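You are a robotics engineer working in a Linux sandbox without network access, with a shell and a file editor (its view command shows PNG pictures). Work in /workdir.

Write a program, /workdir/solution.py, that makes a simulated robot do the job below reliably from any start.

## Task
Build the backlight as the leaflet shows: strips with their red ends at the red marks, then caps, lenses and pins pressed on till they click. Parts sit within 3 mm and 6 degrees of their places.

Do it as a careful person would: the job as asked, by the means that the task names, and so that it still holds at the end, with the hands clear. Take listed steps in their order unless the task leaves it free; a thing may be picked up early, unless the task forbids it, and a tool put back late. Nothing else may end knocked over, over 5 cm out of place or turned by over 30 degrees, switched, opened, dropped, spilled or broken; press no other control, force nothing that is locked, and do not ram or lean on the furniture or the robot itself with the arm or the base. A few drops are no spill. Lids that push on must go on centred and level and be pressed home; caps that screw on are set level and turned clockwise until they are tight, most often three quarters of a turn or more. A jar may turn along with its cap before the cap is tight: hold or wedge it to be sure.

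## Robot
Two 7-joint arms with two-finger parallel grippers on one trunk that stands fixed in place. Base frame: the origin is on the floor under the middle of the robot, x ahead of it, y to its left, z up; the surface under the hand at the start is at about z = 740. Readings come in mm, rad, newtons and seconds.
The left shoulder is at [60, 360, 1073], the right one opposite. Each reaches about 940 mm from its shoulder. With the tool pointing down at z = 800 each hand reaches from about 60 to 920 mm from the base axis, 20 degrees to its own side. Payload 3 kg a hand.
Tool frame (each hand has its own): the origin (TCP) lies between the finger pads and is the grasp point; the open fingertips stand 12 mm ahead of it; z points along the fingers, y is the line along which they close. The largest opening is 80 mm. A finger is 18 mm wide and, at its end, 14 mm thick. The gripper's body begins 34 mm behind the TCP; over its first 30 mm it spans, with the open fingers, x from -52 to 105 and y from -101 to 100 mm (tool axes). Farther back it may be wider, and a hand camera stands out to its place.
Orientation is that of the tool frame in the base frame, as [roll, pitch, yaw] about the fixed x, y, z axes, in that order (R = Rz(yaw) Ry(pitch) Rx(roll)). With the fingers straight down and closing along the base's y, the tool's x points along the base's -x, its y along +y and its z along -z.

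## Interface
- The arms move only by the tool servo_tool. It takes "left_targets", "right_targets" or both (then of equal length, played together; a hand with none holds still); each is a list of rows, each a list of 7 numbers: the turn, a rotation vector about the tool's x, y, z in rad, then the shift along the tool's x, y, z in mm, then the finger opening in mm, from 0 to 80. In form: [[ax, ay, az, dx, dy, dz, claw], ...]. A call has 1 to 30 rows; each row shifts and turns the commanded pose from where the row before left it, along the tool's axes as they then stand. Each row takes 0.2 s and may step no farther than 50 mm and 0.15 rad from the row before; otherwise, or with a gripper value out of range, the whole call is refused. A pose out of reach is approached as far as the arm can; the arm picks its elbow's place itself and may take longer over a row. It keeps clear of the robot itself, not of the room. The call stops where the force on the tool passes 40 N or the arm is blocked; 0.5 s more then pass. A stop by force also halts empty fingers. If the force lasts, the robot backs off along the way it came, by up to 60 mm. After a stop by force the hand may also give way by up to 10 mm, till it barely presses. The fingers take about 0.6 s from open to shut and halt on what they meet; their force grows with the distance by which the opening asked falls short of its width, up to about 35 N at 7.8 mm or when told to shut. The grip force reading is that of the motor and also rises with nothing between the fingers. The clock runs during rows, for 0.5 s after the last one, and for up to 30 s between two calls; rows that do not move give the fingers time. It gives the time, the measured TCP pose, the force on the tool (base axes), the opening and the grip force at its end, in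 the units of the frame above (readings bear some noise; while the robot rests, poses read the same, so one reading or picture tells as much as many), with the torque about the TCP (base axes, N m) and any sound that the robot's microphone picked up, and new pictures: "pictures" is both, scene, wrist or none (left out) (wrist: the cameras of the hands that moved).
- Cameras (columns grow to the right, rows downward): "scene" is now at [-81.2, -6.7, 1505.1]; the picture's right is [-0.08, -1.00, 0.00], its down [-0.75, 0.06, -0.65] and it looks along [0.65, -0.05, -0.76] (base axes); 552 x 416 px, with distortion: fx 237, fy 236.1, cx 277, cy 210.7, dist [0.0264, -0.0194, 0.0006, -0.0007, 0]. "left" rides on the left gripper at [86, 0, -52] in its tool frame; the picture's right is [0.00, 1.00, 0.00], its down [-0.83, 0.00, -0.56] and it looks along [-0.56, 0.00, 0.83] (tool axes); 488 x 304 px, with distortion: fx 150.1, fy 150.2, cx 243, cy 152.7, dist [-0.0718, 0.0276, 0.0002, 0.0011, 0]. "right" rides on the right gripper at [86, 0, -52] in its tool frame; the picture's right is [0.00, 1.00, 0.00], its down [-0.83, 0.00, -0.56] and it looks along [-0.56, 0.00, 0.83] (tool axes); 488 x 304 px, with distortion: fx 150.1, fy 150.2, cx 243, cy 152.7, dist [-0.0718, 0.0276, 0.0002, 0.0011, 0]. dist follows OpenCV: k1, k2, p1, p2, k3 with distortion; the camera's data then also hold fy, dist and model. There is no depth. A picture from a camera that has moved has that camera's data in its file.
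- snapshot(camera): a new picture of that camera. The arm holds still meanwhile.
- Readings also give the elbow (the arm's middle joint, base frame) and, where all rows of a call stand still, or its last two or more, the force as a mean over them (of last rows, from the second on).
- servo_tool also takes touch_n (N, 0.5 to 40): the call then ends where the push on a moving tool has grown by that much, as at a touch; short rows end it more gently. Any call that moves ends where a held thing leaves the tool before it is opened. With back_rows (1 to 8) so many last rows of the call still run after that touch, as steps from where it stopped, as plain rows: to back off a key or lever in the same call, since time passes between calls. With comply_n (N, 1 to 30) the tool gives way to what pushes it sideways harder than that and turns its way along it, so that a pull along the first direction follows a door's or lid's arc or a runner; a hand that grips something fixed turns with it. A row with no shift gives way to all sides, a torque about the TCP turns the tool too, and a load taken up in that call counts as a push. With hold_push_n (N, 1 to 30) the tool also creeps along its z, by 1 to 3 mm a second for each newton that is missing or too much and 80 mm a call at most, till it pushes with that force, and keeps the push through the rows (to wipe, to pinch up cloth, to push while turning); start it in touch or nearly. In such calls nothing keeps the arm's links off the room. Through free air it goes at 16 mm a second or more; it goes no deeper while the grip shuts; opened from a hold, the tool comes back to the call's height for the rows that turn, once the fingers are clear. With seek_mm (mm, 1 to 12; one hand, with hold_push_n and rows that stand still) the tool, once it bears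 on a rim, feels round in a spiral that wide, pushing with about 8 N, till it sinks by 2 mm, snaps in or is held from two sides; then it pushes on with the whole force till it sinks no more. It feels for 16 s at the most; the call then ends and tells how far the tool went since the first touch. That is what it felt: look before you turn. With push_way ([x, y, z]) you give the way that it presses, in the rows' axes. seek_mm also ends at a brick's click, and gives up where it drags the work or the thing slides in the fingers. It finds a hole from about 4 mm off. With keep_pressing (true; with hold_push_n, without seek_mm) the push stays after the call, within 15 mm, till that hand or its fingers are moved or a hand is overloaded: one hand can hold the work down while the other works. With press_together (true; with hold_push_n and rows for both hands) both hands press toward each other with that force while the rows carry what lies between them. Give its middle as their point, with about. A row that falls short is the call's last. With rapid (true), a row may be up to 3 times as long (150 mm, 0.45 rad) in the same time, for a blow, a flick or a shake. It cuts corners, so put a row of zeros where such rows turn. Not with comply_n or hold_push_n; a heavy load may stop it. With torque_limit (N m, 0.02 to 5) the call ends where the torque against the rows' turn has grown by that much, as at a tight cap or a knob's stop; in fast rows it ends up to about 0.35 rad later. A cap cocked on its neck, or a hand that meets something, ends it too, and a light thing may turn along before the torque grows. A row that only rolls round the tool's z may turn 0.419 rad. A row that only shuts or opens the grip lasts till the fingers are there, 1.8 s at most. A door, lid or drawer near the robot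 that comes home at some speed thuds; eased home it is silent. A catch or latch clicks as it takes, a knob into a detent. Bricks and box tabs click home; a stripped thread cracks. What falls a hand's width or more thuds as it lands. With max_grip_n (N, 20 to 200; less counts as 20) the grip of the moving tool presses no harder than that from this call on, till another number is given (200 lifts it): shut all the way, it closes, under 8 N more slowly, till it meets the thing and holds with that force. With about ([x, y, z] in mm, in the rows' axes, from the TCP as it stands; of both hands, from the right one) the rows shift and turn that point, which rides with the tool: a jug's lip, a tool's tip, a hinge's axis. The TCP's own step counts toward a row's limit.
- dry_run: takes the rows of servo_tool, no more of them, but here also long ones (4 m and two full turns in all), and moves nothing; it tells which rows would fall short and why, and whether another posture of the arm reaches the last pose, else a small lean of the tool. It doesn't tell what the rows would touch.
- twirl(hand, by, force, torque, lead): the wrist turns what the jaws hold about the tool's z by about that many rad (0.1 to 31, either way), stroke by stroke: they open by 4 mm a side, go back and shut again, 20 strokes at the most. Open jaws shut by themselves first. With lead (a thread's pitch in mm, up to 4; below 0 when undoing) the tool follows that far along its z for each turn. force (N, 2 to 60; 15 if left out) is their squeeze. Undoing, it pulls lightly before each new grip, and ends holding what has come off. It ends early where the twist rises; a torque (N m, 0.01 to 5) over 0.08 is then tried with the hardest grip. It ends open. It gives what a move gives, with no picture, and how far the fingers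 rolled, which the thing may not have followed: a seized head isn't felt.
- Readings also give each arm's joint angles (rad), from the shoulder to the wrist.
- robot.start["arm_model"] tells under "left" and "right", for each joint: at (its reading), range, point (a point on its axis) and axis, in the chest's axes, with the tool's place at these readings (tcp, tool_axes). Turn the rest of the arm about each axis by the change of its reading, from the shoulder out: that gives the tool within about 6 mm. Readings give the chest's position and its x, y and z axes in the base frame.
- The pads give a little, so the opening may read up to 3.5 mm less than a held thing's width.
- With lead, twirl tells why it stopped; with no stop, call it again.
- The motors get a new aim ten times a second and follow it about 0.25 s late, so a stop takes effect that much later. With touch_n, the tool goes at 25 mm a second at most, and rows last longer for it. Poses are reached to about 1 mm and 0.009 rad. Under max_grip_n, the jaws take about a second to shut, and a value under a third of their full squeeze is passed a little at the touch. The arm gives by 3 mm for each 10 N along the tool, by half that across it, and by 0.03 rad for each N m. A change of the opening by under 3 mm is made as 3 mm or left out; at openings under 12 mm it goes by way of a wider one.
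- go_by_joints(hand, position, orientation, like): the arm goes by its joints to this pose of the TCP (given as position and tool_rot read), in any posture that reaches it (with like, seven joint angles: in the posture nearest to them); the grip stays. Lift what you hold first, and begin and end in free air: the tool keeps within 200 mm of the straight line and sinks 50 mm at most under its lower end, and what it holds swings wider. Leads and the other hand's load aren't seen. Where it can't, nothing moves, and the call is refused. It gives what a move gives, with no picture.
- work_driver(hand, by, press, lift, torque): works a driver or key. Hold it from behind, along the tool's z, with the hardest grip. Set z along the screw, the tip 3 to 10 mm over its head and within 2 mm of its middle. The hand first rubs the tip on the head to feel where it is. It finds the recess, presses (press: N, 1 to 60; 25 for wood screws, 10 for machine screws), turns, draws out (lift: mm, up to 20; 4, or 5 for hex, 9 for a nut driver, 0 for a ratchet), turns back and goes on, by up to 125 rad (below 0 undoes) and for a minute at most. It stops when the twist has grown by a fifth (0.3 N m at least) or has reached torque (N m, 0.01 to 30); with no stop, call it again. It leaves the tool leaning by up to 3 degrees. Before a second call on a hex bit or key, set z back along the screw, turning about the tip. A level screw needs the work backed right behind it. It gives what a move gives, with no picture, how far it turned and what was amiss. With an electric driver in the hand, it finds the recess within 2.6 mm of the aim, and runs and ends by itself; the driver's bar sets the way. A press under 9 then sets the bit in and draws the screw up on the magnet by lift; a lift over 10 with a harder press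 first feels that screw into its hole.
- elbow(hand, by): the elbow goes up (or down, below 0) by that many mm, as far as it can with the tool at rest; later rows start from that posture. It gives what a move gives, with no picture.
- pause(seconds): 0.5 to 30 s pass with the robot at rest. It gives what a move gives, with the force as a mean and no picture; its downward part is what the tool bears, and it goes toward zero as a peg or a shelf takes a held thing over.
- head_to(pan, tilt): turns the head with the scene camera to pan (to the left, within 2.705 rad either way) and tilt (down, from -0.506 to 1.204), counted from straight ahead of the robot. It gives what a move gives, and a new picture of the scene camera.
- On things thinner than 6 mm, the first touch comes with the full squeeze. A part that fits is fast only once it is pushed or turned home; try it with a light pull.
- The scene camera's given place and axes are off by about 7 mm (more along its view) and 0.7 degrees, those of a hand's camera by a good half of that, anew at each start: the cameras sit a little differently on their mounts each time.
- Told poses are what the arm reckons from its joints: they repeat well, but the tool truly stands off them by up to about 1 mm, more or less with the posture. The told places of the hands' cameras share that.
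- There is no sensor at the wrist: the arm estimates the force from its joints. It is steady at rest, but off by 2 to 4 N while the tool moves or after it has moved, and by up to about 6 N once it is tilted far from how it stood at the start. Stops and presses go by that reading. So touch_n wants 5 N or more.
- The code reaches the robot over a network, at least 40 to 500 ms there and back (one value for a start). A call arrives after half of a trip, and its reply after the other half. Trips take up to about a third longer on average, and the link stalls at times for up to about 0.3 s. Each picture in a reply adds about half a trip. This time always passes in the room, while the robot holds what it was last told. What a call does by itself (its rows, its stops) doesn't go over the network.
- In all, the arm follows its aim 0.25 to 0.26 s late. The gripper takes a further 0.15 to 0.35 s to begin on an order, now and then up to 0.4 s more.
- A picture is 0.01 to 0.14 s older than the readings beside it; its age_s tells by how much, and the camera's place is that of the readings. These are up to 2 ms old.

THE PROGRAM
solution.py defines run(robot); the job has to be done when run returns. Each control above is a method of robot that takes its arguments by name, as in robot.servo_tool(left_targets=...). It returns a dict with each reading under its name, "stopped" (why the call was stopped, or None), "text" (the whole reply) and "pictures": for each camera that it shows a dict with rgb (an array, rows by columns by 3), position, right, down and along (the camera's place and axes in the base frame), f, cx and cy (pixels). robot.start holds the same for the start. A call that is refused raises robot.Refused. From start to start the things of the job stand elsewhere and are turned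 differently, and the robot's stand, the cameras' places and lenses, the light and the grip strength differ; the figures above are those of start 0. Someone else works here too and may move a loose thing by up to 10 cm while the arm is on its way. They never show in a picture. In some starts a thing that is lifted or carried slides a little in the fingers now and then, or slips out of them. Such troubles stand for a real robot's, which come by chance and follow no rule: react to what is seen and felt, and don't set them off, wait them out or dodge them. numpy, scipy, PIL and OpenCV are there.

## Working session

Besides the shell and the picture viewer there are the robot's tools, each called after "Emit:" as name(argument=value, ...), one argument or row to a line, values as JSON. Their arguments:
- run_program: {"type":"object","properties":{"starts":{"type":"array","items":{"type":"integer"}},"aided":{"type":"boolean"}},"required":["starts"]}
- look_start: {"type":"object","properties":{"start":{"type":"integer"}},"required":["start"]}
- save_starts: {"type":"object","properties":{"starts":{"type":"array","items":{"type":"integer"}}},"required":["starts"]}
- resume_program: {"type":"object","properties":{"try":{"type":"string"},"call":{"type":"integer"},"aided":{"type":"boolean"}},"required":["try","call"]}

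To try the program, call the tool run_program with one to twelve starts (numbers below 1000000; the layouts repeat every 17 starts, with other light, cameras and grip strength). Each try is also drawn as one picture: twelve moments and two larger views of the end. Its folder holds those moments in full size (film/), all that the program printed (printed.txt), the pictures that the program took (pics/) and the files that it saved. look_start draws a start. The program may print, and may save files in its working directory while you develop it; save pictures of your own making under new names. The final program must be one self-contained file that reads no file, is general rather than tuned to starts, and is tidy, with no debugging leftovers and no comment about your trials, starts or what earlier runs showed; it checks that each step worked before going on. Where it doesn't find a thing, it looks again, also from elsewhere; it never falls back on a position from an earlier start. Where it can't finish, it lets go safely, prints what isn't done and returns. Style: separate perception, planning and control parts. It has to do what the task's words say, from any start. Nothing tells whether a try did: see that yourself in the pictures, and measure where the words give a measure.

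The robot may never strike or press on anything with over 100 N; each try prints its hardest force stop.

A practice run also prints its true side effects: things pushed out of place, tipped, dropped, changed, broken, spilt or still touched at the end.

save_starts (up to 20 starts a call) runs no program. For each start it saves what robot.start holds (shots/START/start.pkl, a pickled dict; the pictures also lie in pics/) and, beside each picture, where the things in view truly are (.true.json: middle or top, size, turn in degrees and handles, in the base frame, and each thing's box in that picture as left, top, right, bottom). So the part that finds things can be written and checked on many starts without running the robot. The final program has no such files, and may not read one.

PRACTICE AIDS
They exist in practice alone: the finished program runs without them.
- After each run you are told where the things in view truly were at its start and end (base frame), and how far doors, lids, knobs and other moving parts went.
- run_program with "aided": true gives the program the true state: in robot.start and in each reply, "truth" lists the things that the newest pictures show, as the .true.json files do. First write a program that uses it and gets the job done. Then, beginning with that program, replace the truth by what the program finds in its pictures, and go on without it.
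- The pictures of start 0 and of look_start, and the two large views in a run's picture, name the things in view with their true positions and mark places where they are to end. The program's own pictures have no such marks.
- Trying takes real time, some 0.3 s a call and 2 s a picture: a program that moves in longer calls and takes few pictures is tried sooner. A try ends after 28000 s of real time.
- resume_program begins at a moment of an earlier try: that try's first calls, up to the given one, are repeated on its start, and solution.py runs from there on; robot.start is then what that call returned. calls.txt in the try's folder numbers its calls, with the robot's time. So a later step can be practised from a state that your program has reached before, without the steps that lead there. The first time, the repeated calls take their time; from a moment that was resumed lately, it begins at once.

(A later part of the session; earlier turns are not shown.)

```bash
cd /workdir; cat src/b4_scene.py src/c1_reach.py src/c2_relief.py src/d_arm.py
```

```text
# =============================================================================
# Perception: what is known to be where
# =============================================================================

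class Relief:
    """The height of some things on the table, on a grid of 1 mm."""

    CORNER, SIZE = vec(100, -900), (1100, 1800)

    def __init__(self, table, pieces):
        """Each convex piece counts as high as its highest point."""
        self.heights = np.full(self.SIZE[::-1], table, np.float32)
        self.widened = {}
        for points in sorted(pieces, key=lambda piece: piece[:, 2].max()):
            hull = cv2.convexHull(np.round(points[:, :2] - self.CORNER).astype(np.int32))
            cv2.fillConvexPoly(self.heights, hull, max(table, float(points[:, 2].max())))

    def under(self, points, room=0):
        """The greatest height within room of each point."""
        if room not in self.widened:
            disc = cv2.getStructuringElement(cv2.MORPH_ELLIPSE if room < 8 else cv2.MORPH_RECT, (2 * room + 1,) * 2)
            self.widened[room] = cv2.dilate(self.heights, disc)
        cells = np.clip(np.round(points[..., :2] - self.CORNER), 0, vec(*self.SIZE) - 1).astype(int)
        return self.widened[room][cells[..., 1], cells[..., 0]]

    def clears(self, points, room, headroom):
        return bool((points[:, 2] - self.under(points, room)).min() >= headroom)


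@dataclass(eq=False)
class Seat:
    """A place in the chassis for a strip (kind None) or a part: where its origin belongs."""
    kind: Kind
    point: np.ndarray
    filled: bool = False

    def __str__(self):
        return f"{self.kind.name if self.kind else 'strip'} at ({self.point[0]:.0f}, {self.point[1]:.0f})"


class Scene:
    """The things on the table as last seen, and which seats are filled."""

    def __init__(self):
        self.table = NOMINAL_TABLE
        self.furniture, self.strips, self.parts = {}, [], []
        self.bare_table = self.table_edge = None
        self.seats = (
            [Seat(None, vec(0, y, LAID_STRIP_HEIGHT)) for y in RIB_ROWS]
            + [Seat(kind, vec(x, y, LAID_STRIP_HEIGHT + kind.half_height))
               for kind, xs in ((CAP, STRIP_HOLES), (LENS, DIODES)) for y in RIB_ROWS for x in xs]
            + [Seat(PIN, vec(x, y, SOCKET_HEIGHT + PIN.half_height)) for x, y in SOCKETS])

    @property
    def chassis(self):
        return self.furniture["chassis"]

    def open_seats(self, kind):
        return [seat for seat in self.seats if seat.kind is kind and not seat.filled]

    def loose(self, kind):
        return self.strips if kind is None else [part for part in self.parts if part.kind is kind]

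    def free_holes(self):
        holes = self.furniture["holder"](HOLDER_HOLES) if "holder" in self.furniture else []
        return [hole for hole in holes if all(apart(hole, part.centre) > 12 for part in self.parts)]

    def forget(self, thing):
        self.strips = [strip for strip in self.strips if strip is not thing]
        self.parts = [part for part in self.parts if part is not thing]

    def pieces(self, without=None, parts=True):
        things = [(frame, PIECES[name]) for name, frame in self.furniture.items()]
        things += [(self.chassis @ Frame(seat.point), seat.kind.pieces if seat.kind else STRIP_PIECES)
                   for seat in self.seats if seat.filled]
        things += [(strip, STRIP_PIECES) for strip in self.strips if strip is not without]
        things += [(part.frame, part.kind.pieces) for part in self.parts if parts and part is not without]
        return [frame(piece) for frame, pieces in things for piece in pieces]

    def ground(self):
        """What parts may rest on."""
        return Relief(self.table, self.pieces(parts=False))

    def survey(self, views):
        """Takes stock of everything from views that cover the table."""
        self.furniture.update(find_furniture(views, self.table))
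        if "chassis" not in self.furniture:
            return
        laid = [self.chassis(seat.point) for seat in self.seats if seat.kind is None and seat.filled]
        self.strips = [strip for strip in find_strips(views, self.table)
                       if all(apart(strip.origin, place) > 6 for place in laid)]
        overview = Overview(views, self.table)
        green = cv2.medianBlur((overview.votes(is_table) > 0).astype(np.uint8), 7)
        inland = cv2.erode(green, np.ones((21, 21), np.uint8), borderValue=0) > 0
        self.bare_table = overview.points[::10, ::10][inland[::10, ::10]]
        self.table_edge = cv2.convexHull(overview.points[inland][:, :2].astype(np.float32))
        self.parts = self.find_parts(views)

    def inland(self, point):
        """How far a point lies from the table's edge."""
        return cv2.pointPolygonTest(self.table_edge, point[:2].tolist(), True) + 40

    def spots(self, view, ground):
        """Guesses at the blue and the pale parts in one view."""
        leaflet = [self.furniture["leaflet"](piece * (1, 1.1, 1)) for piece in PIECES["leaflet"]
                   if "leaflet" in self.furniture]
        pale = [self.chassis(slab(CHASSIS_HALF, WALL_HEIGHT))] + [
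            strip(slab(vec(*STRIP_HALF) + 3, PLUG_HEIGHT)) for strip in self.strips]
        rays = view.rays
        heights = self.table + vec(0.5, 5, 10, 15, 19, 25, 60, 120, 190, 250)
        samples = np.array([view.at_height(rays, height) for height in heights if height < view.camera.origin[2]])
        free = view.sees(samples[0], border=1)
        for kind, test, screens in ((CAP, is_blue, leaflet), (LENS, is_pale, leaflet + pale)):
            screened = (Relief(self.table, screens).under(samples, 2) > samples[..., 2]).any(0)
            for ray, pixels in view.blobs(test, rays, free & ~screened):
                path = view.at_height(ray, self.table + np.arange(40.0, 4, -1)[:, None])
                centre = path[np.argmax(path[:, 2] <= ground.under(path) + 5)]
                area = pixels * (np.linalg.norm(centre - view.camera.origin) / view.focal[0]) ** 2
                if pixels > 3 and 35 < area < 1500 and self.inland(centre) > 5:
                    yield Part(kind, centre)

    def review(self, view, centre, radius):
        """Brings the loose parts round a point up to date."""
        def covered(part):
            return apart(part.centre, centre) < radius and view.sees(part.centre + ring(12, 0, 6)).all()

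        found = self.find_parts([view], covered)
        self.parts = found + [part for part in self.parts if not covered(part)
                              and not any(self.shows_same(view, new, part) for new in found)]

    def find_parts(self, views, wanted=lambda guess: True):
        """The loose parts that the views show, each as told by the view that shows it best."""
        ground = self.ground()
        guesses = [(view, guess) for view in views for guess in self.spots(view, ground) if wanted(guess)]
        guesses.sort(key=lambda pair: np.sum((pair[0].camera.origin - pair[1].centre) ** 2 * (3, 3, 1)))
        known = [Part(seat.kind, self.chassis(seat.point)) for seat in self.seats if seat.kind and seat.filled]
        parts = []
        for view, guess in guesses:
            if not any(self.shows_same(view, guess, other) for other in known + parts):
                sighting, = identify([view], guess, 7)
                part = self.settle([sighting], ground)
                if sighting.quality > 0.45 and not any(self.shows_same(view, part, other) for other in known + parts):
                    parts.append(part)
        return parts

    @staticmethod
    def shows_same(view, part, other):
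        offset = np.cross(other.centre - part.centre, unit(part.centre - view.camera.origin))
        return (part.kind is CAP) == (other.kind is CAP) and np.linalg.norm(offset) < other.kind.radius + 6

    def settle(self, sightings, ground):
        """The part that the sightings show, at the height that suits what it rests on."""
        part = sightings[0].part
        centre = triangulate(sightings, part.centre[2], 5.0)
        supports = np.unique(ground.under(centre + np.vstack([ring(3, 0, 8), ring(0, 0, 1)])))
        height = min(supports + part.clearance, key=lambda z: abs(z - centre[2]))
        crossing = min(a.ray @ b.ray for a in sightings for b in sightings) < np.cos(20 * DEG)
        return replace(part, centre=triangulate(sightings, height, 5.0 if crossing and abs(height - centre[2]) > 3 else 0.6))

    def chassis_features(self, eye):
        """The outline of all that is fixed in the chassis by now."""
        laid = [seat.point for seat in self.seats if seat.kind is None and seat.filled]
        covers = [seat.point for seat in self.seats if seat.kind and seat.filled]
        bare_rows = [y for y in RIB_ROWS if all(point[1] != y for point in laid)]
        strip = strip_outline()
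        outline = Outline.join([chassis_outline(eye, bare_rows)]
                               + [over_the_wall(replace(strip, points=strip.points + point), eye) for point in laid])
        for point in covers:
            outline = outline.where(np.linalg.norm((outline.points - point)[:, :2], axis=1) > 7)
        return outline

    def track_chassis(self, view):
        """Follows the chassis as it creeps; returns its frame as this view shows it, or None if it is gone."""
        frame, fit = fit_level([view], self.chassis_features, self.chassis, (2, 2, 0.7, 0.01), (6, 4, 2, 2))
        if fit.support < 0.5 or fit.count < 15:
            return None
        self.furniture["chassis"] = Frame.level((*frame.origin[:2], self.table), frame.yaw)
        return frame

    def shows_filled(self, view, seat):
        """Whether a seat is seen to hold its part, or None if the view can't tell."""
        top = self.chassis(seat.point + seat.kind.half_height * UP)
        if not view.sees(top + ring(12, 0, 6)).all():
            return None
        if seat.kind is CAP:
            return is_blue(view.colours(top + ring(2.5, 0, 8))).mean() > 0.7
        if seat.kind is PIN:
            return is_pale(view.colours(top + ring(4.5, 0, 12))).mean() > 0.5
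        diode = self.chassis(seat.point + (DIODE_HEIGHT - LENS.half_height) * UP)
        return is_yellow(view.colours(diode + ring(1.2, 0, 8))).mean() < 0.3


# =============================================================================
# Planning
# =============================================================================

class Reach:
    """An arm's kinematics with the elbow up, as far as planning needs them."""

    UPPER_ARM, FOREARM, FOREARM_KINK = 326.6, 392.8, 12.1 * DEG
    WRIST_TO_TCP, WRIST_OFFSET = 207.0, 88.0
    SPAN = (270.0, 711.0)
    ROLL = (-3.45, 1.88)

    def __init__(self, start, side):
        self.mirror = 1 if side == "left" else -1
        self.shoulder = vec(*start["chest position"]) + start["arm_model"][side]["point"][0]

    def outward(self, point):
        return bearing(point - self.shoulder)

    def wound(self, point, yaw):
        """The winding of a yaw that the wrist can have at that point."""
        middle = self.outward(point) + self.mirror * sum(self.ROLL) / 2
        return middle + wrap(yaw - middle)

    def within(self, pose, farthest, nearest=0.0):
        """The pose moved toward the shoulder or away from it until it lies between those radii."""
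        radius = apart(pose.position, self.shoulder)
        return pose.moved((np.clip(radius, nearest, farthest) - radius) * heading(self.outward(pose.position)))

    def strain(self, pose, slack=0.0):
        """0 for an easy pose, rising toward the arm's limits, and infinite beyond them.

        The limits keep a margin, which a slack of 1 uses up.
        """
        tool = pose.frame
        flange = tool.origin - self.WRIST_TO_TCP * tool.axis - self.shoulder
        forearm = unit(flange)
        for _ in range(4):
            offset = unit(forearm - (forearm @ tool.axis) * tool.axis)
            wrist = flange - self.WRIST_OFFSET * offset
            span = np.linalg.norm(wrist)
            sag = np.arccos(np.clip((self.FOREARM ** 2 + span ** 2 - self.UPPER_ARM ** 2)
                                    / (2 * self.FOREARM * span), -1, 1))
            pitch = np.arcsin(wrist[2] / span) - sag - self.FOREARM_KINK
            forearm = np.cos(pitch) * heading(bearing(wrist)) + np.sin(pitch) * UP
        bend = np.arccos(forearm @ tool.axis)
        twist = abs(wrap(np.arctan2(offset @ np.cross(UP, heading(bearing(wrist))), offset @ heading(bearing(wrist)))))
        winding = pose.yaw - bearing(wrist)
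        roll = self.mirror * (winding + wrap(np.arctan2(-offset @ tool.axes[:, 1], -offset @ tool.axes[:, 0]) - winding))
        if not (self.SPAN[0] - 10 * slack < span < self.SPAN[1] + 7 * slack
                and self.ROLL[0] - 0.15 * slack < roll < self.ROLL[1] + 0.15 * slack
                and bend > (12 - 4 * slack) * DEG and twist < (82 + 6 * slack) * DEG):
            return np.inf
        return (max(0, span - 670) / 40) ** 2 + max(0, 30 * DEG - bend) / (10 * DEG) + max(0, twist - 1.0) / 0.3


def skin(low, high, spacing):
    """Points on the surface of a box."""
    axes = [np.linspace(a, b, int(np.ceil((b - a) / spacing)) + 1) for a, b in zip(low, high)]
    points = np.stack(np.meshgrid(*axes), -1).reshape(-1, 3)
    return points[((points == low) | (points == high)).any(1)]


@functools.lru_cache
def finger_points(opening):
    return np.vstack([skin(low, high, 2.0 if high[2] > 0 else 4.0) for low, high in finger_boxes(opening)])


BODY_POINTS = np.vstack(
    [skin(*PALM_BOX, 7.0), skin((-52, -22, -70), (-32, 22, -44.5), 6.0)]
    + [np.linspace((x, -23, z), (x, 23, z), 8) for a, b in zip(CAMERA_PROFILE, CAMERA_PROFILE[1:])
       for x, z in np.linspace(a, b, 6)]
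    + [ring(62, z, 24) for z in range(-100, -300, -20)])


def tip_height(grip, lean):
    """How far the lowest corner of the fingertips lies above a point of the tool."""
    return (grip[2] - FINGER_TIP) * np.cos(lean) + grip[0] * np.sin(lean) - FINGER_HALF_WIDTH * abs(np.sin(lean))


def pad_margin(points):
    """How far inside the pads' rim points of the tool lie."""
    return np.minimum(FINGER_HALF_WIDTH - abs(points[:, 0]), FINGER_TIP - points[:, 2])


def crowding(relief, pose, opening, width=None):
    """0 where the gripper has plenty of room, more where it has less, infinite where it would touch.

    With width, the fingers must also be free to shut that far.
    """
    tool = pose.frame
    if relief.clears(tool(BODY_POINTS), 7, 2.0) and (
            width is None or relief.clears(tool(finger_points(width + 2)), 0, 0.4)):
        fingers = tool(finger_points(opening))
        for penalty, room in ((0.0, 5), (1.0, 3), (2.5, 2), (5.0, 1)):
            if relief.clears(fingers, room, 0.4):
                return penalty
    return np.inf


def cheapest(candidates, further_cost):
    """The best of some (cost, item) pairs, where further_cost(item) is slow and never negative."""
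    best = (np.inf, None)
    for cost, item in sorted(candidates, key=lambda pair: pair[0]):
        if cost >= best[0]:
            break
        best = min(best, (cost + further_cost(item), item), key=lambda pair: pair[0])
    return best


# =============================================================================
# Control
# =============================================================================

class Setback(Exception):
    """A step did not work; the job takes stock and tries again."""


@dataclass
class Load:
    """What a hand holds: a strip (part None) or a part, with its frame in the tool's."""
    part: Part
    hold: Frame
    transfer: Transfer

    @property
    def points(self):
        return self.hold(np.vstack(self.part.kind.pieces if self.part else STRIP_PIECES))


class Arm:
    """One arm: turns routes of poses into rows and keeps its latest readings."""

    LONGEST_ROW = 47.0
    WIDEST_TURN = 0.14
    SETTLING_ROWS = 3
    GIVE_PER_NEWTON = 0.29

    def __init__(self, robot, side):
        self.robot, self.side = robot, side
        self.optics, self.reach = Optics(), Reach(robot.start, side)
        self.reading = robot.start
        self.claw = min(self.opening, 80.0)
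        self.load = None
        self._start_afresh()

    @property
    def tool(self):
        turn = Rotation.from_euler("xyz", self.reading[f"{self.side}_tool_rot"])
        return Frame(self.reading[f"{self.side}_position"], turn.as_matrix())

    @property
    def opening(self):
        return float(self.reading[f"{self.side}_opening"])

    @property
    def push(self):
        """How hard the tool presses down."""
        return float(self.reading[f"{self.side}_contact_force"][2])

    @property
    def clicked(self):
        return any(sound in self.reading["text"].partition("heard")[2] for sound in ("snap", "click"))

    @property
    def holding(self):
        return self.load is not None and self.opening > 3

    @property
    def load_points(self):
        return self.load.points if self.load else np.zeros((0, 3))

    def _start_afresh(self):
        """After a stop, the next rows start from where the tool stands."""
        self.aim = self.tool
        roll = self.reach.mirror * self.reading[f"{self.side}_joint angles"][6]
        self.pose = Pose.near(self.aim, self.reach.outward(self.aim.origin) + roll)

    def move(self, *route, claw=None, pace=LONGEST_ROW, rest=0, pictures=None, **options):
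        """Follows the route and then rests for some rows; returns why it stopped, or None."""
        self.claw = self.claw if claw is None else float(np.clip(claw, 0, 80))
        steps, here = [], self.pose
        for goal in route:
            if not np.allclose([*goal.position, goal.yaw, goal.lean], [*here.position, here.yaw, here.lean],
                               rtol=0, atol=1e-4):
                steps += here.steps_to(goal, pace, self.WIDEST_TURN)
                here = goal
        steps += [None] * max(rest, not steps)
        for first in range(0, len(steps), 30):
            rows = []
            for pose in steps[first:first + 30]:
                row = Frame() if pose is None else self.aim.inverse() @ pose.frame
                rows.append([*Rotation.from_matrix(row.axes).as_rotvec().tolist(), *row.origin.tolist(), self.claw])
                if pose is not None:
                    self.aim, self.pose = pose.frame, pose
            if pictures and first + 30 >= len(steps):
                options["pictures"] = pictures
            self.reading = self.robot.servo_tool(**{f"{self.side}_targets": rows}, **options)
            stopped = self.reading["stopped"] or ("out of reach" if "out of reach" in self.reading["text"] else None)
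            if stopped or "hold_push_n" in options:
                self._start_afresh()
                return stopped
        return None

    def travel(self, route, **options):
        """Follows a route through free air and makes sure that the tool has arrived, with its load."""
        for _ in range(3):
            stopped = self.move(*route, rest=self.SETTLING_ROWS, **options)
            if self.load and not self.holding:
                raise Setback(f"the {self.side} hand lost its load")
            if stopped and stopped != "out of reach":
                raise Setback(f"the {self.side} arm stopped on its way: {stopped}")
            miss = route[-1].frame.inverse() @ self.tool
            if np.linalg.norm(miss.origin) < 2.5 and Rotation.from_matrix(miss.axes).magnitude() < 0.025:
                return
            if np.linalg.norm(miss.origin) > 25:
                break
            self.move(rest=self.SETTLING_ROWS)
            self._start_afresh()
            route = route[-1:]
        raise Setback(f"the {self.side} arm did not arrive")

    def look(self, route, **options):
        """Follows a route and returns the hand camera's view from its end."""
        self.travel(route, pictures="wrist", **options)
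        pictures = self.reading["pictures"]
        if self.side not in pictures:
            pictures = self.robot.snapshot(camera=self.side)["pictures"]
        return View(pictures[self.side], self.optics, self.tool, self.opening, self.load_points)

    def rise(self, height):
        """Goes straight up, out of any touch."""
        self.move(self.pose.raised(height), pace=20, rest=self.SETTLING_ROWS)
        self._start_afresh()

    def lower(self, goal, beyond=0.0):
        """Goes down to the goal, or that far beyond it, unless it touches first.

        The way is corrected by what the tool now stands off its aim, and ends
        in a straight descent.  Returns how far above the goal the tool ends.
        """
        stands = Pose.near(self.tool, self.pose.yaw)
        aim = Pose(goal.position + self.pose.position - stands.position,
                   goal.yaw + self.pose.yaw - stands.yaw, goal.lean + self.pose.lean - stands.lean)
        above = aim.raised(0.7 * max(0.0, self.pose.position[2] - aim.position[2]))
        stopped = self.move(above, aim.raised(-beyond), pace=4, rest=1, touch_n=6)
        # The force reading drifts while the tool moves, so an early stop is tried once more.
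        if stopped and self.height_over(goal) > 3:
            self.move(self.pose.raised(-self.height_over(goal) - beyond), pace=3, rest=1, touch_n=6)
        return self.height_over(goal)

    def height_over(self, pose):
        return self.tool.origin[2] - pose.position[2]

    def grip(self, part, hold, transfer):
        """Shuts the fingers on a thing that lies at hold in the tool's frame."""
        self.move(claw=0, rest=2)
        self.load = Load(part, Frame(hold.origin * (1, 0, 1), hold.axes), transfer)
        if not self.holding or transfer.seating and not -4.5 < self.opening - transfer.width < 1:
            self.release(transfer.opening)
            raise Setback("the fingers did not find what was seen")

    def release(self, opening):
        self.load = None
        self.move(claw=opening, rest=1)
        self.rise(30)

    def bear_down(self, force):
        """From a touch, presses with about that force, or eases off to it; returns whether something clicked."""
        self.move(self.pose.raised((self.push - force) * self.GIVE_PER_NEWTON), pace=3, rest=1)
        return self.clicked

    def feel_in(self):
        """Feels round for the hole or the stud under the load; returns whether something clicked."""
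        self.move(rest=5, hold_push_n=12, seek_mm=4)
        return self.clicked
```

```bash
cd /workdir; cat src/c3_planner.py
```

```text
@dataclass
class Transfer:
    """How a thing is taken, how the tool will lean at the put, and whether that is at a seat."""
    side: str
    pick: Pose
    width: float
    opening: float
    put_lean: float
    seating: bool = True


class Planner:
    """Chooses poses and routes that the arms can reach and that touch nothing."""

    YAWS = np.arange(0, 360, 15) * DEG
    LEAN_RANGE = (-50 * DEG, 35 * DEG)
    LEAN_OVER_HOLDER = 41 * DEG
    TRAVEL_HEIGHT = 46.0
    DETOUR_COST = 5.0
    PARKING = vec(380, 520, 220)
    STATIONS = ((690, 420), (660, 120), (420, 120), (430, 420))

    def __init__(self, scene, arms, without=None):
        self.scene, self.arms = scene, arms
        self.relief = Relief(scene.table, scene.pieces(without))
        self._hole_costs = {}

    def _turn_cost(self, side, yaw):
        pose = self.arms[side].pose
        return 0.2 * abs(yaw - pose.yaw) + (apart(pose.position, self.parking(side).position) < 20)

    def _pose(self, side, grip, target, yaw, lean):
        return Pose.placing(grip, target, self.arms[side].reach.wound(target, yaw), lean)

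    def _effort(self, side, pose, opening, width=None):
        reach = self.arms[side].reach
        strain = reach.strain(pose)
        across = (-reach.mirror * pose.frame([(0, 0, 0), (0, 0, -250)])[:, 1]).max()
        trespass = max(0.0, across - 120) / 100 + max(0.0, across - 280) / 20
        return strain + trespass + crowding(self.relief, pose, opening, width) if np.isfinite(strain) else strain

    # Ways and views

    def route(self, side, goal, load):
        """A safe way from where an arm stands to the goal, with load's points in its hand, or None."""
        arm = self.arms[side]
        points = np.vstack([BODY_POINTS, finger_points(round(arm.opening))[::3], load])

        def lifted(pose):
            return pose.raised(max(0.0, self.scene.table + self.TRAVEL_HEIGHT - pose.frame(points)[:, 2].min()))

        def safe(way):
            steps = [step for a, b in zip(way, way[1:]) for step in a.steps_to(b, 15, 0.1)]
            return all(arm.reach.strain(step, 1) < np.inf and self.relief.clears(step.frame(points), 6, 1.5)
                       for step in steps)

        ends = [lifted(arm.pose), lifted(goal)]
        for radii, leaning, rise in itertools.product(((900,), (640,), (540, 500), (450,)), (1, 0), (0, 70, 160)):
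            first, last = (arm.reach.within(end, *radii).raised(rise) for end in ends)
            vias = [first, lifted(replace(first, lean=leaning * first.lean)),
                    lifted(replace(last, lean=leaning * last.lean)), last]
            way = [ends[0], *vias, ends[1]]
            if safe(way):
                return way + [goal]
        return None

    def parking(self, side):
        """Where an arm is out of the other one's way."""
        return Pose(self.PARKING * (1, self.arms[side].reach.mirror, 1) + self.scene.table * UP, 0.0)

    def stations(self, side, turn):
        """Poses that overlook an arm's half of the table; each turn has other ones."""
        mirror = self.arms[side].reach.mirror
        shift, yaw = (55 * heading(2.4 * turn), 25 * DEG * np.sin(2 * turn)) if turn else (np.zeros(3), 0.0)
        poses = [self._pose(side, CAMERA, vec(x, mirror * y, self.scene.table + 280) + shift, mirror * yaw, -18 * DEG)
                 for x, y in self.STATIONS]
        choices = [[self.arms[side].reach.within(pose, radius) for radius in (900, 680, 640, 600)] for pose in poses]
        usable = [[pose for pose in choice if self._effort(side, pose, 40) < np.inf] for choice in choices]
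        return [choice[0] for choice in usable if choice]

    def look(self, side, target, distance, slant=0.0, yaws=YAWS):
        """The cost and the pose of a clear view of a point, from about that distance and angle off the vertical."""
        def ray(yaw, off):
            return heading(yaw) * np.sin(slant + off) - UP * np.cos(slant + off)

        def pose(yaw, off, aside, length):
            return self._pose(side, CAMERA, target - length * ray(yaw, off), yaw, slant + off + aside - CAMERA_TILT)

        def further_cost(choice):
            sight_line = target - np.arange(22, choice[3], 3)[:, None] * ray(*choice[:2])
            return self._effort(side, pose(*choice).raised(-12), 40) if self.relief.clears(sight_line, 3, 0) else np.inf

        candidates = [(self._turn_cost(side, self.arms[side].reach.wound(target, yaw)) + abs(off) / 8
                       + abs(aside - 12) / 20 + further * 4, (yaw, off * DEG, aside * DEG, distance * (1 + further)))
                      for yaw in yaws for off in (0, -12, 12, 24, 36) for aside in (0, 12, 24)
                      for further in (0, 0.2, 0.5)]
        cost, choice = cheapest(candidates, further_cost)
        return cost, choice and pose(*choice)

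    def calibration_looks(self, side):
        """Views of the chassis from several sides and distances."""
        chassis, reach = self.scene.chassis, self.arms[side].reach
        looks = [self.look(side, chassis((x, 0, FLOOR_HEIGHT)), distance, slant * DEG,
                           reach.outward(chassis.origin) + (reach.mirror * turn + vec(0, -15, 15)) * DEG)
                 for x, distance, slant, turn in ((0, 270, 4, 0), (-70, 170, 0, 45), (-70, 150, 24, 0),
                                                  (40, 170, 0, -30), (-60, 170, 0, -90))]
        return [pose for _, pose in looks if pose]

    def bench(self, near, room=45):
        """Free places on the table, each with a cost for its distance and for being close to the edge."""
        places = self.scene.bare_table * (1, 1, 0) + self.scene.table * UP
        places = places[self.relief.under(places, room) < self.scene.table + 1]
        return [(apart(place, near) / 120 + max(0, 120 - self.scene.inland(place)) / 40, place) for place in places]

    def probe(self, side):
        """A pose in which the shut fingertips would just touch a free place on the table, or None."""
        reach = self.arms[side].reach
        poses = [(cost, Pose(place + FINGER_TIP * UP, reach.outward(place)))
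                 for cost, place in self.bench(self.scene.chassis.origin, 60)]
        return cheapest(poses, lambda pose: self._effort(side, pose.raised(1), 0))[1]

    # Strips

    def strip_transfer(self, strip):
        """The best way to take a strip that is to be laid on a bare rib, or None."""
        def further_cost(choice):
            side, hold, opening = choice
            effort = self._effort(side, self.laying(side, hold, strip), opening, 2 * STRIP_HALF[1])
            return effort + self.rib(side, hold)[0] if np.isfinite(effort) else effort

        candidates = [(abs(offset) / 30 + abs(lean) / 8 + height - STRIP_GRIP_HEIGHT + (34 - opening) / 3,
                       (side, Pose(vec(offset, 0, height), flip, lean * DEG).frame.inverse(), opening))
                      for side in self.arms for offset in (0, -18, 18, -45, 45, -64, 64) for flip in (0, np.pi)
                      for lean in (0, -10, 10, -20, 20) for height in STRIP_GRIP_HEIGHT + vec(0, 1.5, 3, 3.5)
                      for opening in (34, 27)]
        _, choice = cheapest(candidates, further_cost)
        if choice is None:
            return None
        side, hold, opening = choice
        pick = self.laying(side, hold, strip)
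        return Transfer(side, pick, 2 * STRIP_HALF[1], opening, pick.lean)

    def laying(self, side, hold, place):
        """The pose that brings a strip, held like that, to a place."""
        tool = place @ hold.inverse()
        return Pose.near(tool, self.arms[side].reach.wound(tool.origin, bearing(tool.axes[:, 1]) - np.pi / 2))

    def rib(self, side, hold):
        """The cost of the best bare rib for a strip held like that, and its seat with the tool's pose.

        Far ribs come first, so that no strip is carried over a laid one.
        """
        chassis, rack = self.scene.chassis, self.scene.furniture.get("rack", self.scene.chassis)
        seats = sorted(self.scene.open_seats(None), key=lambda seat: -apart(chassis(seat.point), rack.origin))
        candidates = [(0.5 * rank, (seat, self.laying(side, hold, chassis @ Frame(seat.point))))
                      for rank, seat in enumerate(seats)]
        return cheapest(candidates, lambda pair: 1.5 * self._effort(side, pair[1], 27, 2 * STRIP_HALF[1]))

    # Caps, lenses and pins

    def part_transfer(self, part):
        """The best way to bring a part to a seat, or else one step nearer to that, or None."""
        cost, transfer = self._transfer(part, True)
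        if cost > self.DETOUR_COST:
            detour_cost, detour = self._transfer(part, False)
            if detour:
                hold = detour.pick.frame.inverse() @ part.frame
                detour_cost += self.place(detour.side, part, hold, detour.put_lean)[0]
            if detour_cost + self.DETOUR_COST < cost:
                return detour
        return transfer

    def _handlings(self, part, advance):
        """The cost, yaw, pick lean and put lean of each way of handling a part.

        To advance is to seat an upright part, to stand up a lying one and to
        lay down an inverted one; else the part is only moved to a better place.
        """
        level = part.upright or part.inverted
        if part.upright or not advance:
            for yaw, lean in itertools.product(self.YAWS, (0, -10, 10, -20, 20, -30, 30)):
                skew = 0.0 if level else 3 * abs(np.sin(2 * yaw)) + 2 * abs(np.sin(yaw))
                yield abs(lean) / 8 + skew, yaw + part.yaw * (not level), lean * DEG, lean * DEG
            return
        turns = (itertools.product(self.YAWS, (np.pi / 2, -np.pi / 2)) if level
                 else [(part.yaw, part.tilt), (part.yaw + np.pi, -part.tilt)])
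        low, high = self.LEAN_RANGE
        for (yaw, turn), lean in itertools.product(turns, np.linspace(low, high, 18)):
            put_lean = np.clip(lean + turn, low, self.LEAN_OVER_HOLDER if part.kind is PIN else high)
            short = abs(lean + turn - put_lean) / DEG
            if short < (6 if part.kind is PIN else 11):
                yield short / 4 + abs(lean + put_lean) / (30 * DEG), yaw, lean, put_lean

    @staticmethod
    def _grips(part, yaw, lean, put_lean, seating):
        """A part's width between the pads, and the costs of some points of the tool at which its centre may be held."""
        turn = Frame(axes=Pose(np.zeros(3), yaw, lean).frame.axes.T @ part.frame.axes)
        points = turn(np.vstack([ring(radius, height, 72) for radius, height, _ in part.kind.profile]))
        low, high = points[:, 1].min(), points[:, 1].max()
        contacts = [points[abs(points[:, 1] - extreme) < 0.13] for extreme in (low, high)]
        put = Part.at(part.kind, Pose(np.zeros(3), 0, put_lean).frame @ turn)
        grips = []
        for x in (0, -1.5, 1.5, -3, 3, -5, 5, -7, 7):
            column = []
            for z in np.arange(6, 15, 0.5):
                grip = vec(x, -(low + high) / 2, z)
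                bite = min(pad_margin(grip + contact).max() for contact in contacts)
                room = part.clearance + tip_height(grip, lean)
                drop = max(0.0, 0.5 - put.clearance - tip_height(grip, put_lean))
                if bite > 1.8 and room > (1.3 if seating else 0.45) and drop < 5:
                    column.append((0.6 * max(0, 5 - bite) + 0.03 * x * x + 0.1 * abs(room - 3)
                                   + 0.6 * max(0, 1.5 - room) + 0.4 * drop, grip))
            grips += [min(column, key=lambda pair: pair[0]), column[-1]] if column else []
        return round(high - low), grips

    def _transfer(self, part, advance):
        seating = advance and part.upright
        level = part.upright or part.inverted
        grips = functools.lru_cache(None)(lambda *angles: self._grips(part, *angles, seating))
        seat_cost = functools.lru_cache(None)(lambda side, lean, *grip: self.seat(side, part.kind, vec(*grip), lean)[0])
        candidates = []
        for side, (cost, yaw, lean, put_lean) in itertools.product(self.arms, self._handlings(part, advance)):
            rough = self._pose(side, vec(0, 0, 10), part.centre, yaw, lean)
            if np.isfinite(self.arms[side].reach.strain(rough, 1)):
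                if advance and part.kind is PIN and not seating:
                    cost += self._hole_cost(side, put_lean)
                width, points = grips(0.0 if level else yaw, lean, put_lean)
                candidates += [(cost + grip_cost + gap_cost + self._turn_cost(side, rough.yaw),
                                (side, yaw, lean, put_lean, grip, width, width + 2 * gap))
                               for grip_cost, grip in points for gap_cost, gap in ((0, 6), (1, 4), (3, 2.5))]

        def further_cost(choice):
            side, yaw, lean, put_lean, grip, width, opening = choice
            effort = self._effort(side, self._pose(side, grip, part.centre, yaw, lean), opening, width)
            return effort + seat_cost(side, put_lean, *grip) if seating and np.isfinite(effort) else effort

        cost, choice = cheapest(candidates, further_cost)
        if choice is None:
            return cost, None
        side, yaw, lean, put_lean, grip, width, opening = choice
        return cost, Transfer(side, self._pose(side, grip, part.centre, yaw, lean), width, opening, put_lean, seating)

    def _effort_over(self, side, place, yaw, lean):
        """A rough measure for handling a part at a place."""
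        return self._effort(side, self._pose(side, FINGER_TIP * UP, place + 8 * UP, yaw, lean), 30)

    def _hole_cost(self, side, lean):
        if (side, lean) not in self._hole_costs:
            self._hole_costs[side, lean] = min((self._effort_over(side, hole, yaw, lean)
                                                for hole in self.scene.free_holes() for yaw in self.YAWS), default=np.inf)
        return self._hole_costs[side, lean]

    def seat(self, side, kind, grip, lean):
        """The cost of the best open seat for a part held like that, and that seat with the tool's pose."""
        chassis = self.scene.chassis
        candidates = []
        for seat, yaw in itertools.product(self.scene.open_seats(kind), self.YAWS):
            pose = self._pose(side, grip, chassis(seat.point), yaw, lean)
            poor_view = (abs(chassis.inverse()(pose.frame(CAMERA))[:2]) - (90, 50)).clip(0).sum() / 60
            candidates.append((poor_view + self._turn_cost(side, pose.yaw), (seat, pose)))
        return cheapest(candidates, lambda pair: 1.5 * self._effort(side, pair[1], round(2 * kind.radius + 8)))

    def place(self, side, part, hold, lean):
        """The cost of the place from which a part is best taken on, and that place with the tool's pose.

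        An upright pin goes into a hole of the holder, all else onto the table.
        """
        put = Part.at(part.kind, Pose(np.zeros(3), 0, lean).frame @ hold)
        height = max(put.clearance, 0.5 - tip_height(hold.origin, lean))
        places = ([(0.0, hole) for hole in self.scene.free_holes()] if part.kind is PIN and put.upright
                  else self.bench(part.centre))
        low, high = self.LEAN_RANGE

        @functools.lru_cache(None)
        def onward_cost(taker, next_lean):
            if put.upright:
                return self.seat(taker, part.kind, vec(0, 0, 10), next_lean)[0]
            return self._hole_cost(taker, self.LEAN_OVER_HOLDER if next_lean < 0 else low) if part.kind is PIN else 0.0

        @functools.lru_cache(None)
        def next_cost(index, top_toward):
            if put.upright:
                ways = itertools.product(self.YAWS[::3], (0.0, -10 * DEG))
            elif put.inverted:
                ways = itertools.product(self.YAWS[::3], (low, high))
            else:
                ways = [(top_toward, low), (top_toward + np.pi, high)]
            return min(onward_cost(taker, way[1]) + 2 * (taker != side) + self._effort_over(taker, places[index][1], *way)
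                       for way in ways for taker in self.arms)

        def pose_at(index, yaw):
            return self._pose(side, hold.origin, places[index][1] + height * UP, yaw, lean)

        def further_cost(choice):
            index, yaw = choice
            effort = self._effort(side, pose_at(index, yaw), 32)
            top_toward = 0.0 if put.upright or put.inverted else yaw + put.yaw
            return effort + next_cost(index, top_toward) if np.isfinite(effort) else effort

        cost, choice = cheapest([(cost + 0.5 * self._turn_cost(side, self.arms[side].reach.wound(place, yaw)), (index, yaw))
                                 for index, (cost, place) in enumerate(places) for yaw in self.YAWS], further_cost)
        return cost, choice and (places[choice[0]][1], pose_at(*choice))
```

```bash
cd /workdir; cat src/e_job.py
```

```text
# =============================================================================
# The job
# =============================================================================

class Job:
    """Works through the leaflet's steps; after a setback it takes stock and goes on."""

    STAGES = (None, CAP, LENS, PIN)
    PATIENCE = 7
    HOVER = 22.0
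    CLOSE_LOOK = 125.0

    def __init__(self, robot):
        self.scene = Scene()
        self.arms = {side: Arm(robot, side) for side in ("left", "right")}
        self.surveys = 0
        self.attempts = []

    def build(self):
        if self.persevere(self.get_ready, lambda: all(arm.optics.calibrated for arm in self.arms.values())):
            all(self.finish_stage(kind) for kind in self.STAGES)

    def persevere(self, step, done, limit=PATIENCE):
        """Repeats a step until done() holds, taking stock after each setback; returns whether it came to hold."""
        setbacks, upset = 0, False
        for _ in range(3 * limit):
            if done() or setbacks > limit:
                break
            try:
                if upset:
                    self.take_stock()
                upset = False
                step()
            except Setback as setback:
                print(f"Trying again: {setback}.")
                setbacks, upset = setbacks + 1, True
                self.get_clear()
        return done()

    def finish_stage(self, kind):
        for _ in range(3):
            while self.scene.open_seats(kind):
                count = len(self.scene.open_seats(kind))
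                if not self.persevere(lambda: self.advance(kind), lambda: len(self.scene.open_seats(kind)) < count):
                    return False
            if kind is None or self.confirm(kind):
                return True
        return False

    def advance(self, kind):
        """One pick, unless a hand is loaded already, and one put."""
        if not any(arm.load for arm in self.arms.values()):
            self.fetch_part(kind) if kind else self.fetch_strip()
        for arm in self.arms.values():
            if arm.load and not arm.load.transfer.seating:
                self.set_down(arm)
            elif arm.load:
                self.seat_part(arm) if kind else self.lay_strip(arm)

    # Getting about

    def plan(self, without=None):
        return Planner(self.scene, self.arms, without)

    def way(self, arm, goal):
        """A route to the goal, with the other arm out of the way."""
        for other in self.arms.values():
            if other is not arm:
                self.park(other)
        return self.route(arm, goal)

    def route(self, arm, goal):
        load = arm.load_points
        if arm.load and not arm.load.part:
            load = np.vstack([load, load + 15 * UP])
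        route = goal and self.plan().route(arm.side, goal, load)
        if not route:
            raise Setback(f"the {arm.side} arm finds no way")
        return route

    def park(self, arm):
        parking = self.plan().parking(arm.side)
        if np.linalg.norm(arm.pose.position - parking.position) > 20:
            arm.travel(self.route(arm, parking))

    def look_at(self, arm, point, distance=CLOSE_LOOK, slant=0.0, yaws=Planner.YAWS):
        _, pose = self.plan().look(arm.side, point, distance, slant, yaws)
        return arm.look(self.way(arm, pose))

    def nearest_arm(self, point):
        plan = self.plan()
        return min(self.arms.values(), key=lambda arm: plan.look(arm.side, point, self.CLOSE_LOOK)[0]
                   + apart(point, arm.reach.shoulder) / 100)

    def get_clear(self):
        """Lifts the hands out of the work and finds out whether they still hold their loads."""
        for arm in self.arms.values():
            if arm.pose.position[2] < self.scene.table + 120:
                arm.rise(45)
                arm.move(arm.reach.within(arm.pose, 640), rest=1)
            if arm.load and not arm.holding:
                arm.load = None
            if not arm.load:
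                arm.move(claw=30)

    def wind_up(self):
        """Lets go of what is still held, clears the hands and tells what isn't done."""
        for step in (self.let_go, self.park):
            for arm in self.arms.values():
                try:
                    step(arm)
                except Setback as setback:
                    print(f"While clearing up: {setback}.")
                    self.get_clear()
        undone = [str(seat) for seat in self.scene.seats if not seat.filled]
        print("Not done: " + ", ".join(undone) if undone else "The backlight is built.")

    def let_go(self, arm):
        """Puts a load back where it came from."""
        if arm.load:
            transfer = arm.load.transfer
            arm.travel(self.way(arm, transfer.pick.raised(self.HOVER)))
            arm.lower(transfer.pick, beyond=1)
            arm.release(transfer.opening)

    # Taking stock

    def overlook(self, arm):
        return [arm.look(self.way(arm, pose), claw=None if arm.load else 30)
                for pose in self.plan().stations(arm.side, self.surveys)]

    def take_stock(self):
        """Surveys the whole table, each time from other places; returns each arm's views."""
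        views = {}
        for side, arm in self.arms.items():
            views[side] = self.overlook(arm)
            if not arm.optics.calibrated:
                balance_colours(views[side], self.scene.table)
        self.surveys += 1
        self.scene.survey(views["left"] + views["right"])
        if "chassis" not in self.scene.furniture:
            raise Setback("the chassis is not in sight")
        return views

    def get_ready(self):
        """Finds everything, feels for the table's height and calibrates the hand cameras on the chassis."""
        views = self.take_stock()
        self.feel_table(self.arms["right"])
        for side in ("right", "left"):
            arm = self.arms[side]
            views[side] += [arm.look(self.way(arm, pose), claw=50) for pose in self.plan().calibration_looks(side)]
            chassis = calibrate(views[side], Frame.level((*self.scene.chassis.origin[:2], self.scene.table),
                                                         self.scene.chassis.yaw))
            if chassis is None:
                raise Setback(f"the {side} camera's views of the chassis don't agree")
        self.scene.survey(views["left"] + views["right"])

    def feel_table(self, arm):
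        touch = self.plan().probe(arm.side)
        arm.travel(self.way(arm, touch and touch.raised(25)), claw=13)
        height = arm.lower(touch, beyond=15)
        arm.rise(30)
        if abs(height) > 14:
            raise Setback("the table is not where it was expected")
        self.scene.table += height

    def track_chassis(self, view):
        chassis = self.scene.track_chassis(view)
        if chassis is None:
            raise Setback("the chassis is not where it was")
        return chassis

    def confirm(self, kind):
        """Looks over the seats of one kind; those seen to be empty count as open again."""
        seats = [seat for seat in self.scene.seats if seat.kind is kind]
        unseen = list(seats)

        def look():
            point = self.scene.chassis(unseen[0].point * (0.8, 0.5, 1))
            view = self.look_at(self.nearest_arm(point), point, 200)
            self.track_chassis(view)
            for seat in [seat for seat in unseen if apart(self.scene.chassis(seat.point), view.camera.origin) < 170]:
                filled = self.scene.shows_filled(view, seat)
                if filled is not None:
                    seat.filled = bool(filled)
                    unseen.remove(seat)

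        self.persevere(look, lambda: not unseen, 2)
        return all(seat.filled for seat in seats)

    def tried(self, point):
        return sum(apart(point, other) < 15 for other in self.attempts)

    # Strips

    def fetch_strip(self):
        if not self.scene.strips:
            raise Setback("no loose strip is in sight")
        strip = min(self.scene.strips, key=lambda strip: 1000 * self.tried(strip.origin)
                    + apart(strip.origin, self.scene.chassis.origin))
        self.attempts.append(strip.origin)
        transfer = self.plan(strip).strip_transfer(strip)
        if transfer is None:
            raise Setback("a strip can't be taken")
        arm = self.arms[transfer.side]
        seen = fit_strip([arm.look(self.way(arm, transfer.pick.raised(30)), claw=transfer.opening)], strip,
                         (3, 3, 1, 0.005, 0.01, 0.02))
        if seen is None:
            raise Setback("a strip is not where it was")
        transfer.pick = Pose.near(seen @ strip.inverse() @ transfer.pick.frame, transfer.pick.yaw)
        if arm.lower(transfer.pick) > 2:
            raise Setback("the fingers met something on their way to a strip")
        arm.grip(None, arm.tool.inverse() @ seen, transfer)
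        self.scene.forget(strip)

    def lay_strip(self, arm):
        _, choice = self.plan().rib(arm.side, arm.load.hold)
        if choice is None:
            self.let_go(arm)
            raise Setback("no rib can be reached with the strip")
        seat, put = choice
        for height in (50, 20):
            view = arm.look(self.way(arm, put.raised(height)) if height > 30 else [put.raised(height)])
            hold = strip_in_hand(view, arm.load.hold)
            if hold is None:
                self.let_go(arm)
                raise Setback("the strip has shifted in the hand")
            arm.load.hold = hold
            put = self.plan().laying(arm.side, hold, self.track_chassis(view) @ Frame(seat.point))
        if arm.lower(put, beyond=1.5) > 2.5:
            raise Setback("the strip did not go over its studs")
        arm.release(27)
        self.check_strip(arm, seat)

    def check_strip(self, arm, seat):
        view = self.look_at(arm, self.scene.chassis(seat.point), 170)
        place = self.scene.chassis @ Frame(seat.point)
        strip = fit_strip([view], place, (2, 2, 3, 0.02, 0.03, 0.01))
        ends = [(x, 0, 0) for x in STRIP_HOLES]
        if strip is None or abs(strip(ends) - place(ends)).max() > 3:
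            raise Setback("the strip does not lie flat on its rib")
        seat.filled = True
        self.track_chassis(view)

    # Caps, lenses and pins

    def choose_part(self, kind):
        """The most promising part; from afar a lens and a pin may be taken for each other."""
        def doubt(part):
            return self.tried(part.centre) + 1.5 * (part.kind is not kind) + 0.5 * (not part.upright)

        parts = [part for part in self.scene.parts if part.kind is kind
                 or CAP not in (kind, part.kind) and not self.tried(part.centre)]
        if not parts:
            raise Setback(f"no loose {kind.name} is in sight")
        return min(parts, key=lambda part: (doubt(part), apart(part.centre, self.scene.chassis.origin)))

    def examine(self, views, part):
        """Replaces a part in the scene by what these close views show."""
        self.scene.forget(part)
        sightings = identify(views, part, 6)
        if min(sighting.quality for sighting in sightings) < 0.35:
            raise Setback(f"a {part.kind.name} is not where it was")
        part = self.scene.settle(sightings, self.scene.ground())
        self.scene.parts.append(part)
        return part

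    def inspect(self, arm, part):
        """Looks closely at a part and its neighbours; returns the part and the views."""
        views = [self.look_at(arm, part.centre)]
        self.scene.review(views[0], part.centre, 50)
        near = [other for other in self.scene.parts
                if (other.kind is CAP) == (part.kind is CAP) and apart(other.centre, part.centre) < 30]
        if not near:
            raise Setback(f"a {part.kind.name} is not where it was")
        part = min(near, key=lambda other: apart(other.centre, part.centre))
        if not part.upright and not part.inverted:
            yaws = part.yaw + (np.pi / 2 if part.kind is PIN else 0) + vec(0, -20, 20, 180, 160, 200) * DEG
            _, pose = self.plan().look(arm.side, part.centre, 110, 30 * DEG, yaws)
            if pose:
                views.append(arm.look(self.way(arm, pose)))
                part = self.examine(views, part)
        return part, views

    def fetch_part(self, kind):
        part = self.choose_part(kind)
        self.attempts.append(part.centre)
        part, views = self.inspect(self.nearest_arm(part.centre), part)
        for _ in range(3):
            if part.kind is not kind:
                return
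            transfer = self.plan(part).part_transfer(part)
            if transfer is None:
                raise Setback(f"a {kind.name} can't be taken")
            arm, planned = self.arms[transfer.side], part
            if views[0].optics is not arm.optics:
                views = [self.look_at(arm, part.centre)]
            hover = arm.look(self.way(arm, transfer.pick.raised(self.HOVER)), claw=transfer.opening)
            part = self.examine(views + [hover], part)
            if (part.kind is kind and np.linalg.norm(part.centre - planned.centre) < 2
                    and part.frame.axis @ planned.frame.axis > np.cos(8 * DEG)):
                break
            views.append(hover)
        else:
            raise Setback(f"the views of a {kind.name} don't agree")
        transfer.pick = transfer.pick.moved(part.centre - planned.centre)
        if arm.lower(transfer.pick) > 2:
            raise Setback(f"the fingers met something on their way to a {kind.name}")
        arm.grip(part, arm.tool.inverse() @ part.frame, transfer)
        self.scene.forget(part)

    def seat_part(self, arm):
        part, grip, transfer = arm.load.part, arm.load.hold.origin, arm.load.transfer
        _, choice = self.plan().seat(arm.side, part.kind, grip, transfer.put_lean)
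        if choice is None:
            transfer.seating = False
            raise Setback(f"no seat can be reached with the {part.kind.name}")
        seat, put = choice
        chassis = self.track_chassis(arm.look(self.way(arm, put.raised(self.HOVER))))
        put = Pose.placing(grip, chassis(seat.point), put.yaw, put.lean)
        transfer.seating = False
        if not self.press_home(arm, put):
            raise Setback(f"the {part.kind.name} did not click")
        seat.filled = True
        arm.release(transfer.width + 8)

    @staticmethod
    def press_home(arm, put):
        """Sets the load on its seat and, if it is in, presses ever harder; returns whether it clicked."""
        arm.lower(put, beyond=1)
        clicked = arm.bear_down(11)
        if not clicked and arm.height_over(put) > 2.6:
            clicked = arm.feel_in()
        if arm.height_over(put) < 5:
            clicked = clicked or any(arm.bear_down(force) for force in (22, 29, 35))
        return arm.bear_down(3) or clicked

    def set_down(self, arm):
        """Puts a part down in its new attitude, on a place that a look has shown to be free."""
        part, transfer = arm.load.part, arm.load.transfer
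        _, choice = self.plan().place(arm.side, part, arm.load.hold, transfer.put_lean)
        if choice is None:
            self.let_go(arm)
            raise Setback(f"there is no place for the {part.kind.name}")
        place, put = choice
        view = self.look_at(arm, place)
        self.scene.review(view, place, 50)
        in_holder = place[2] > self.scene.table + 1
        seen = find_hole(view, place) if in_holder else place
        if seen is None or not (in_holder or is_table(view.colours(place + ring(15, 0))).mean() > 0.7):
            raise Setback(f"the place for the {part.kind.name} is not free")
        put = put.moved(seen - place)
        arm.travel(self.way(arm, put.raised(self.HOVER)))
        arm.lower(put, beyond=0.5)
        part = Part.at(part.kind, arm.tool @ arm.load.hold)
        arm.release(transfer.width + 12)
        self.scene.parts.append(replace(part, centre=seen + part.clearance * UP))


def run(robot):
    job = Job(robot)
    try:
        job.build()
    finally:
        job.wind_up()
```

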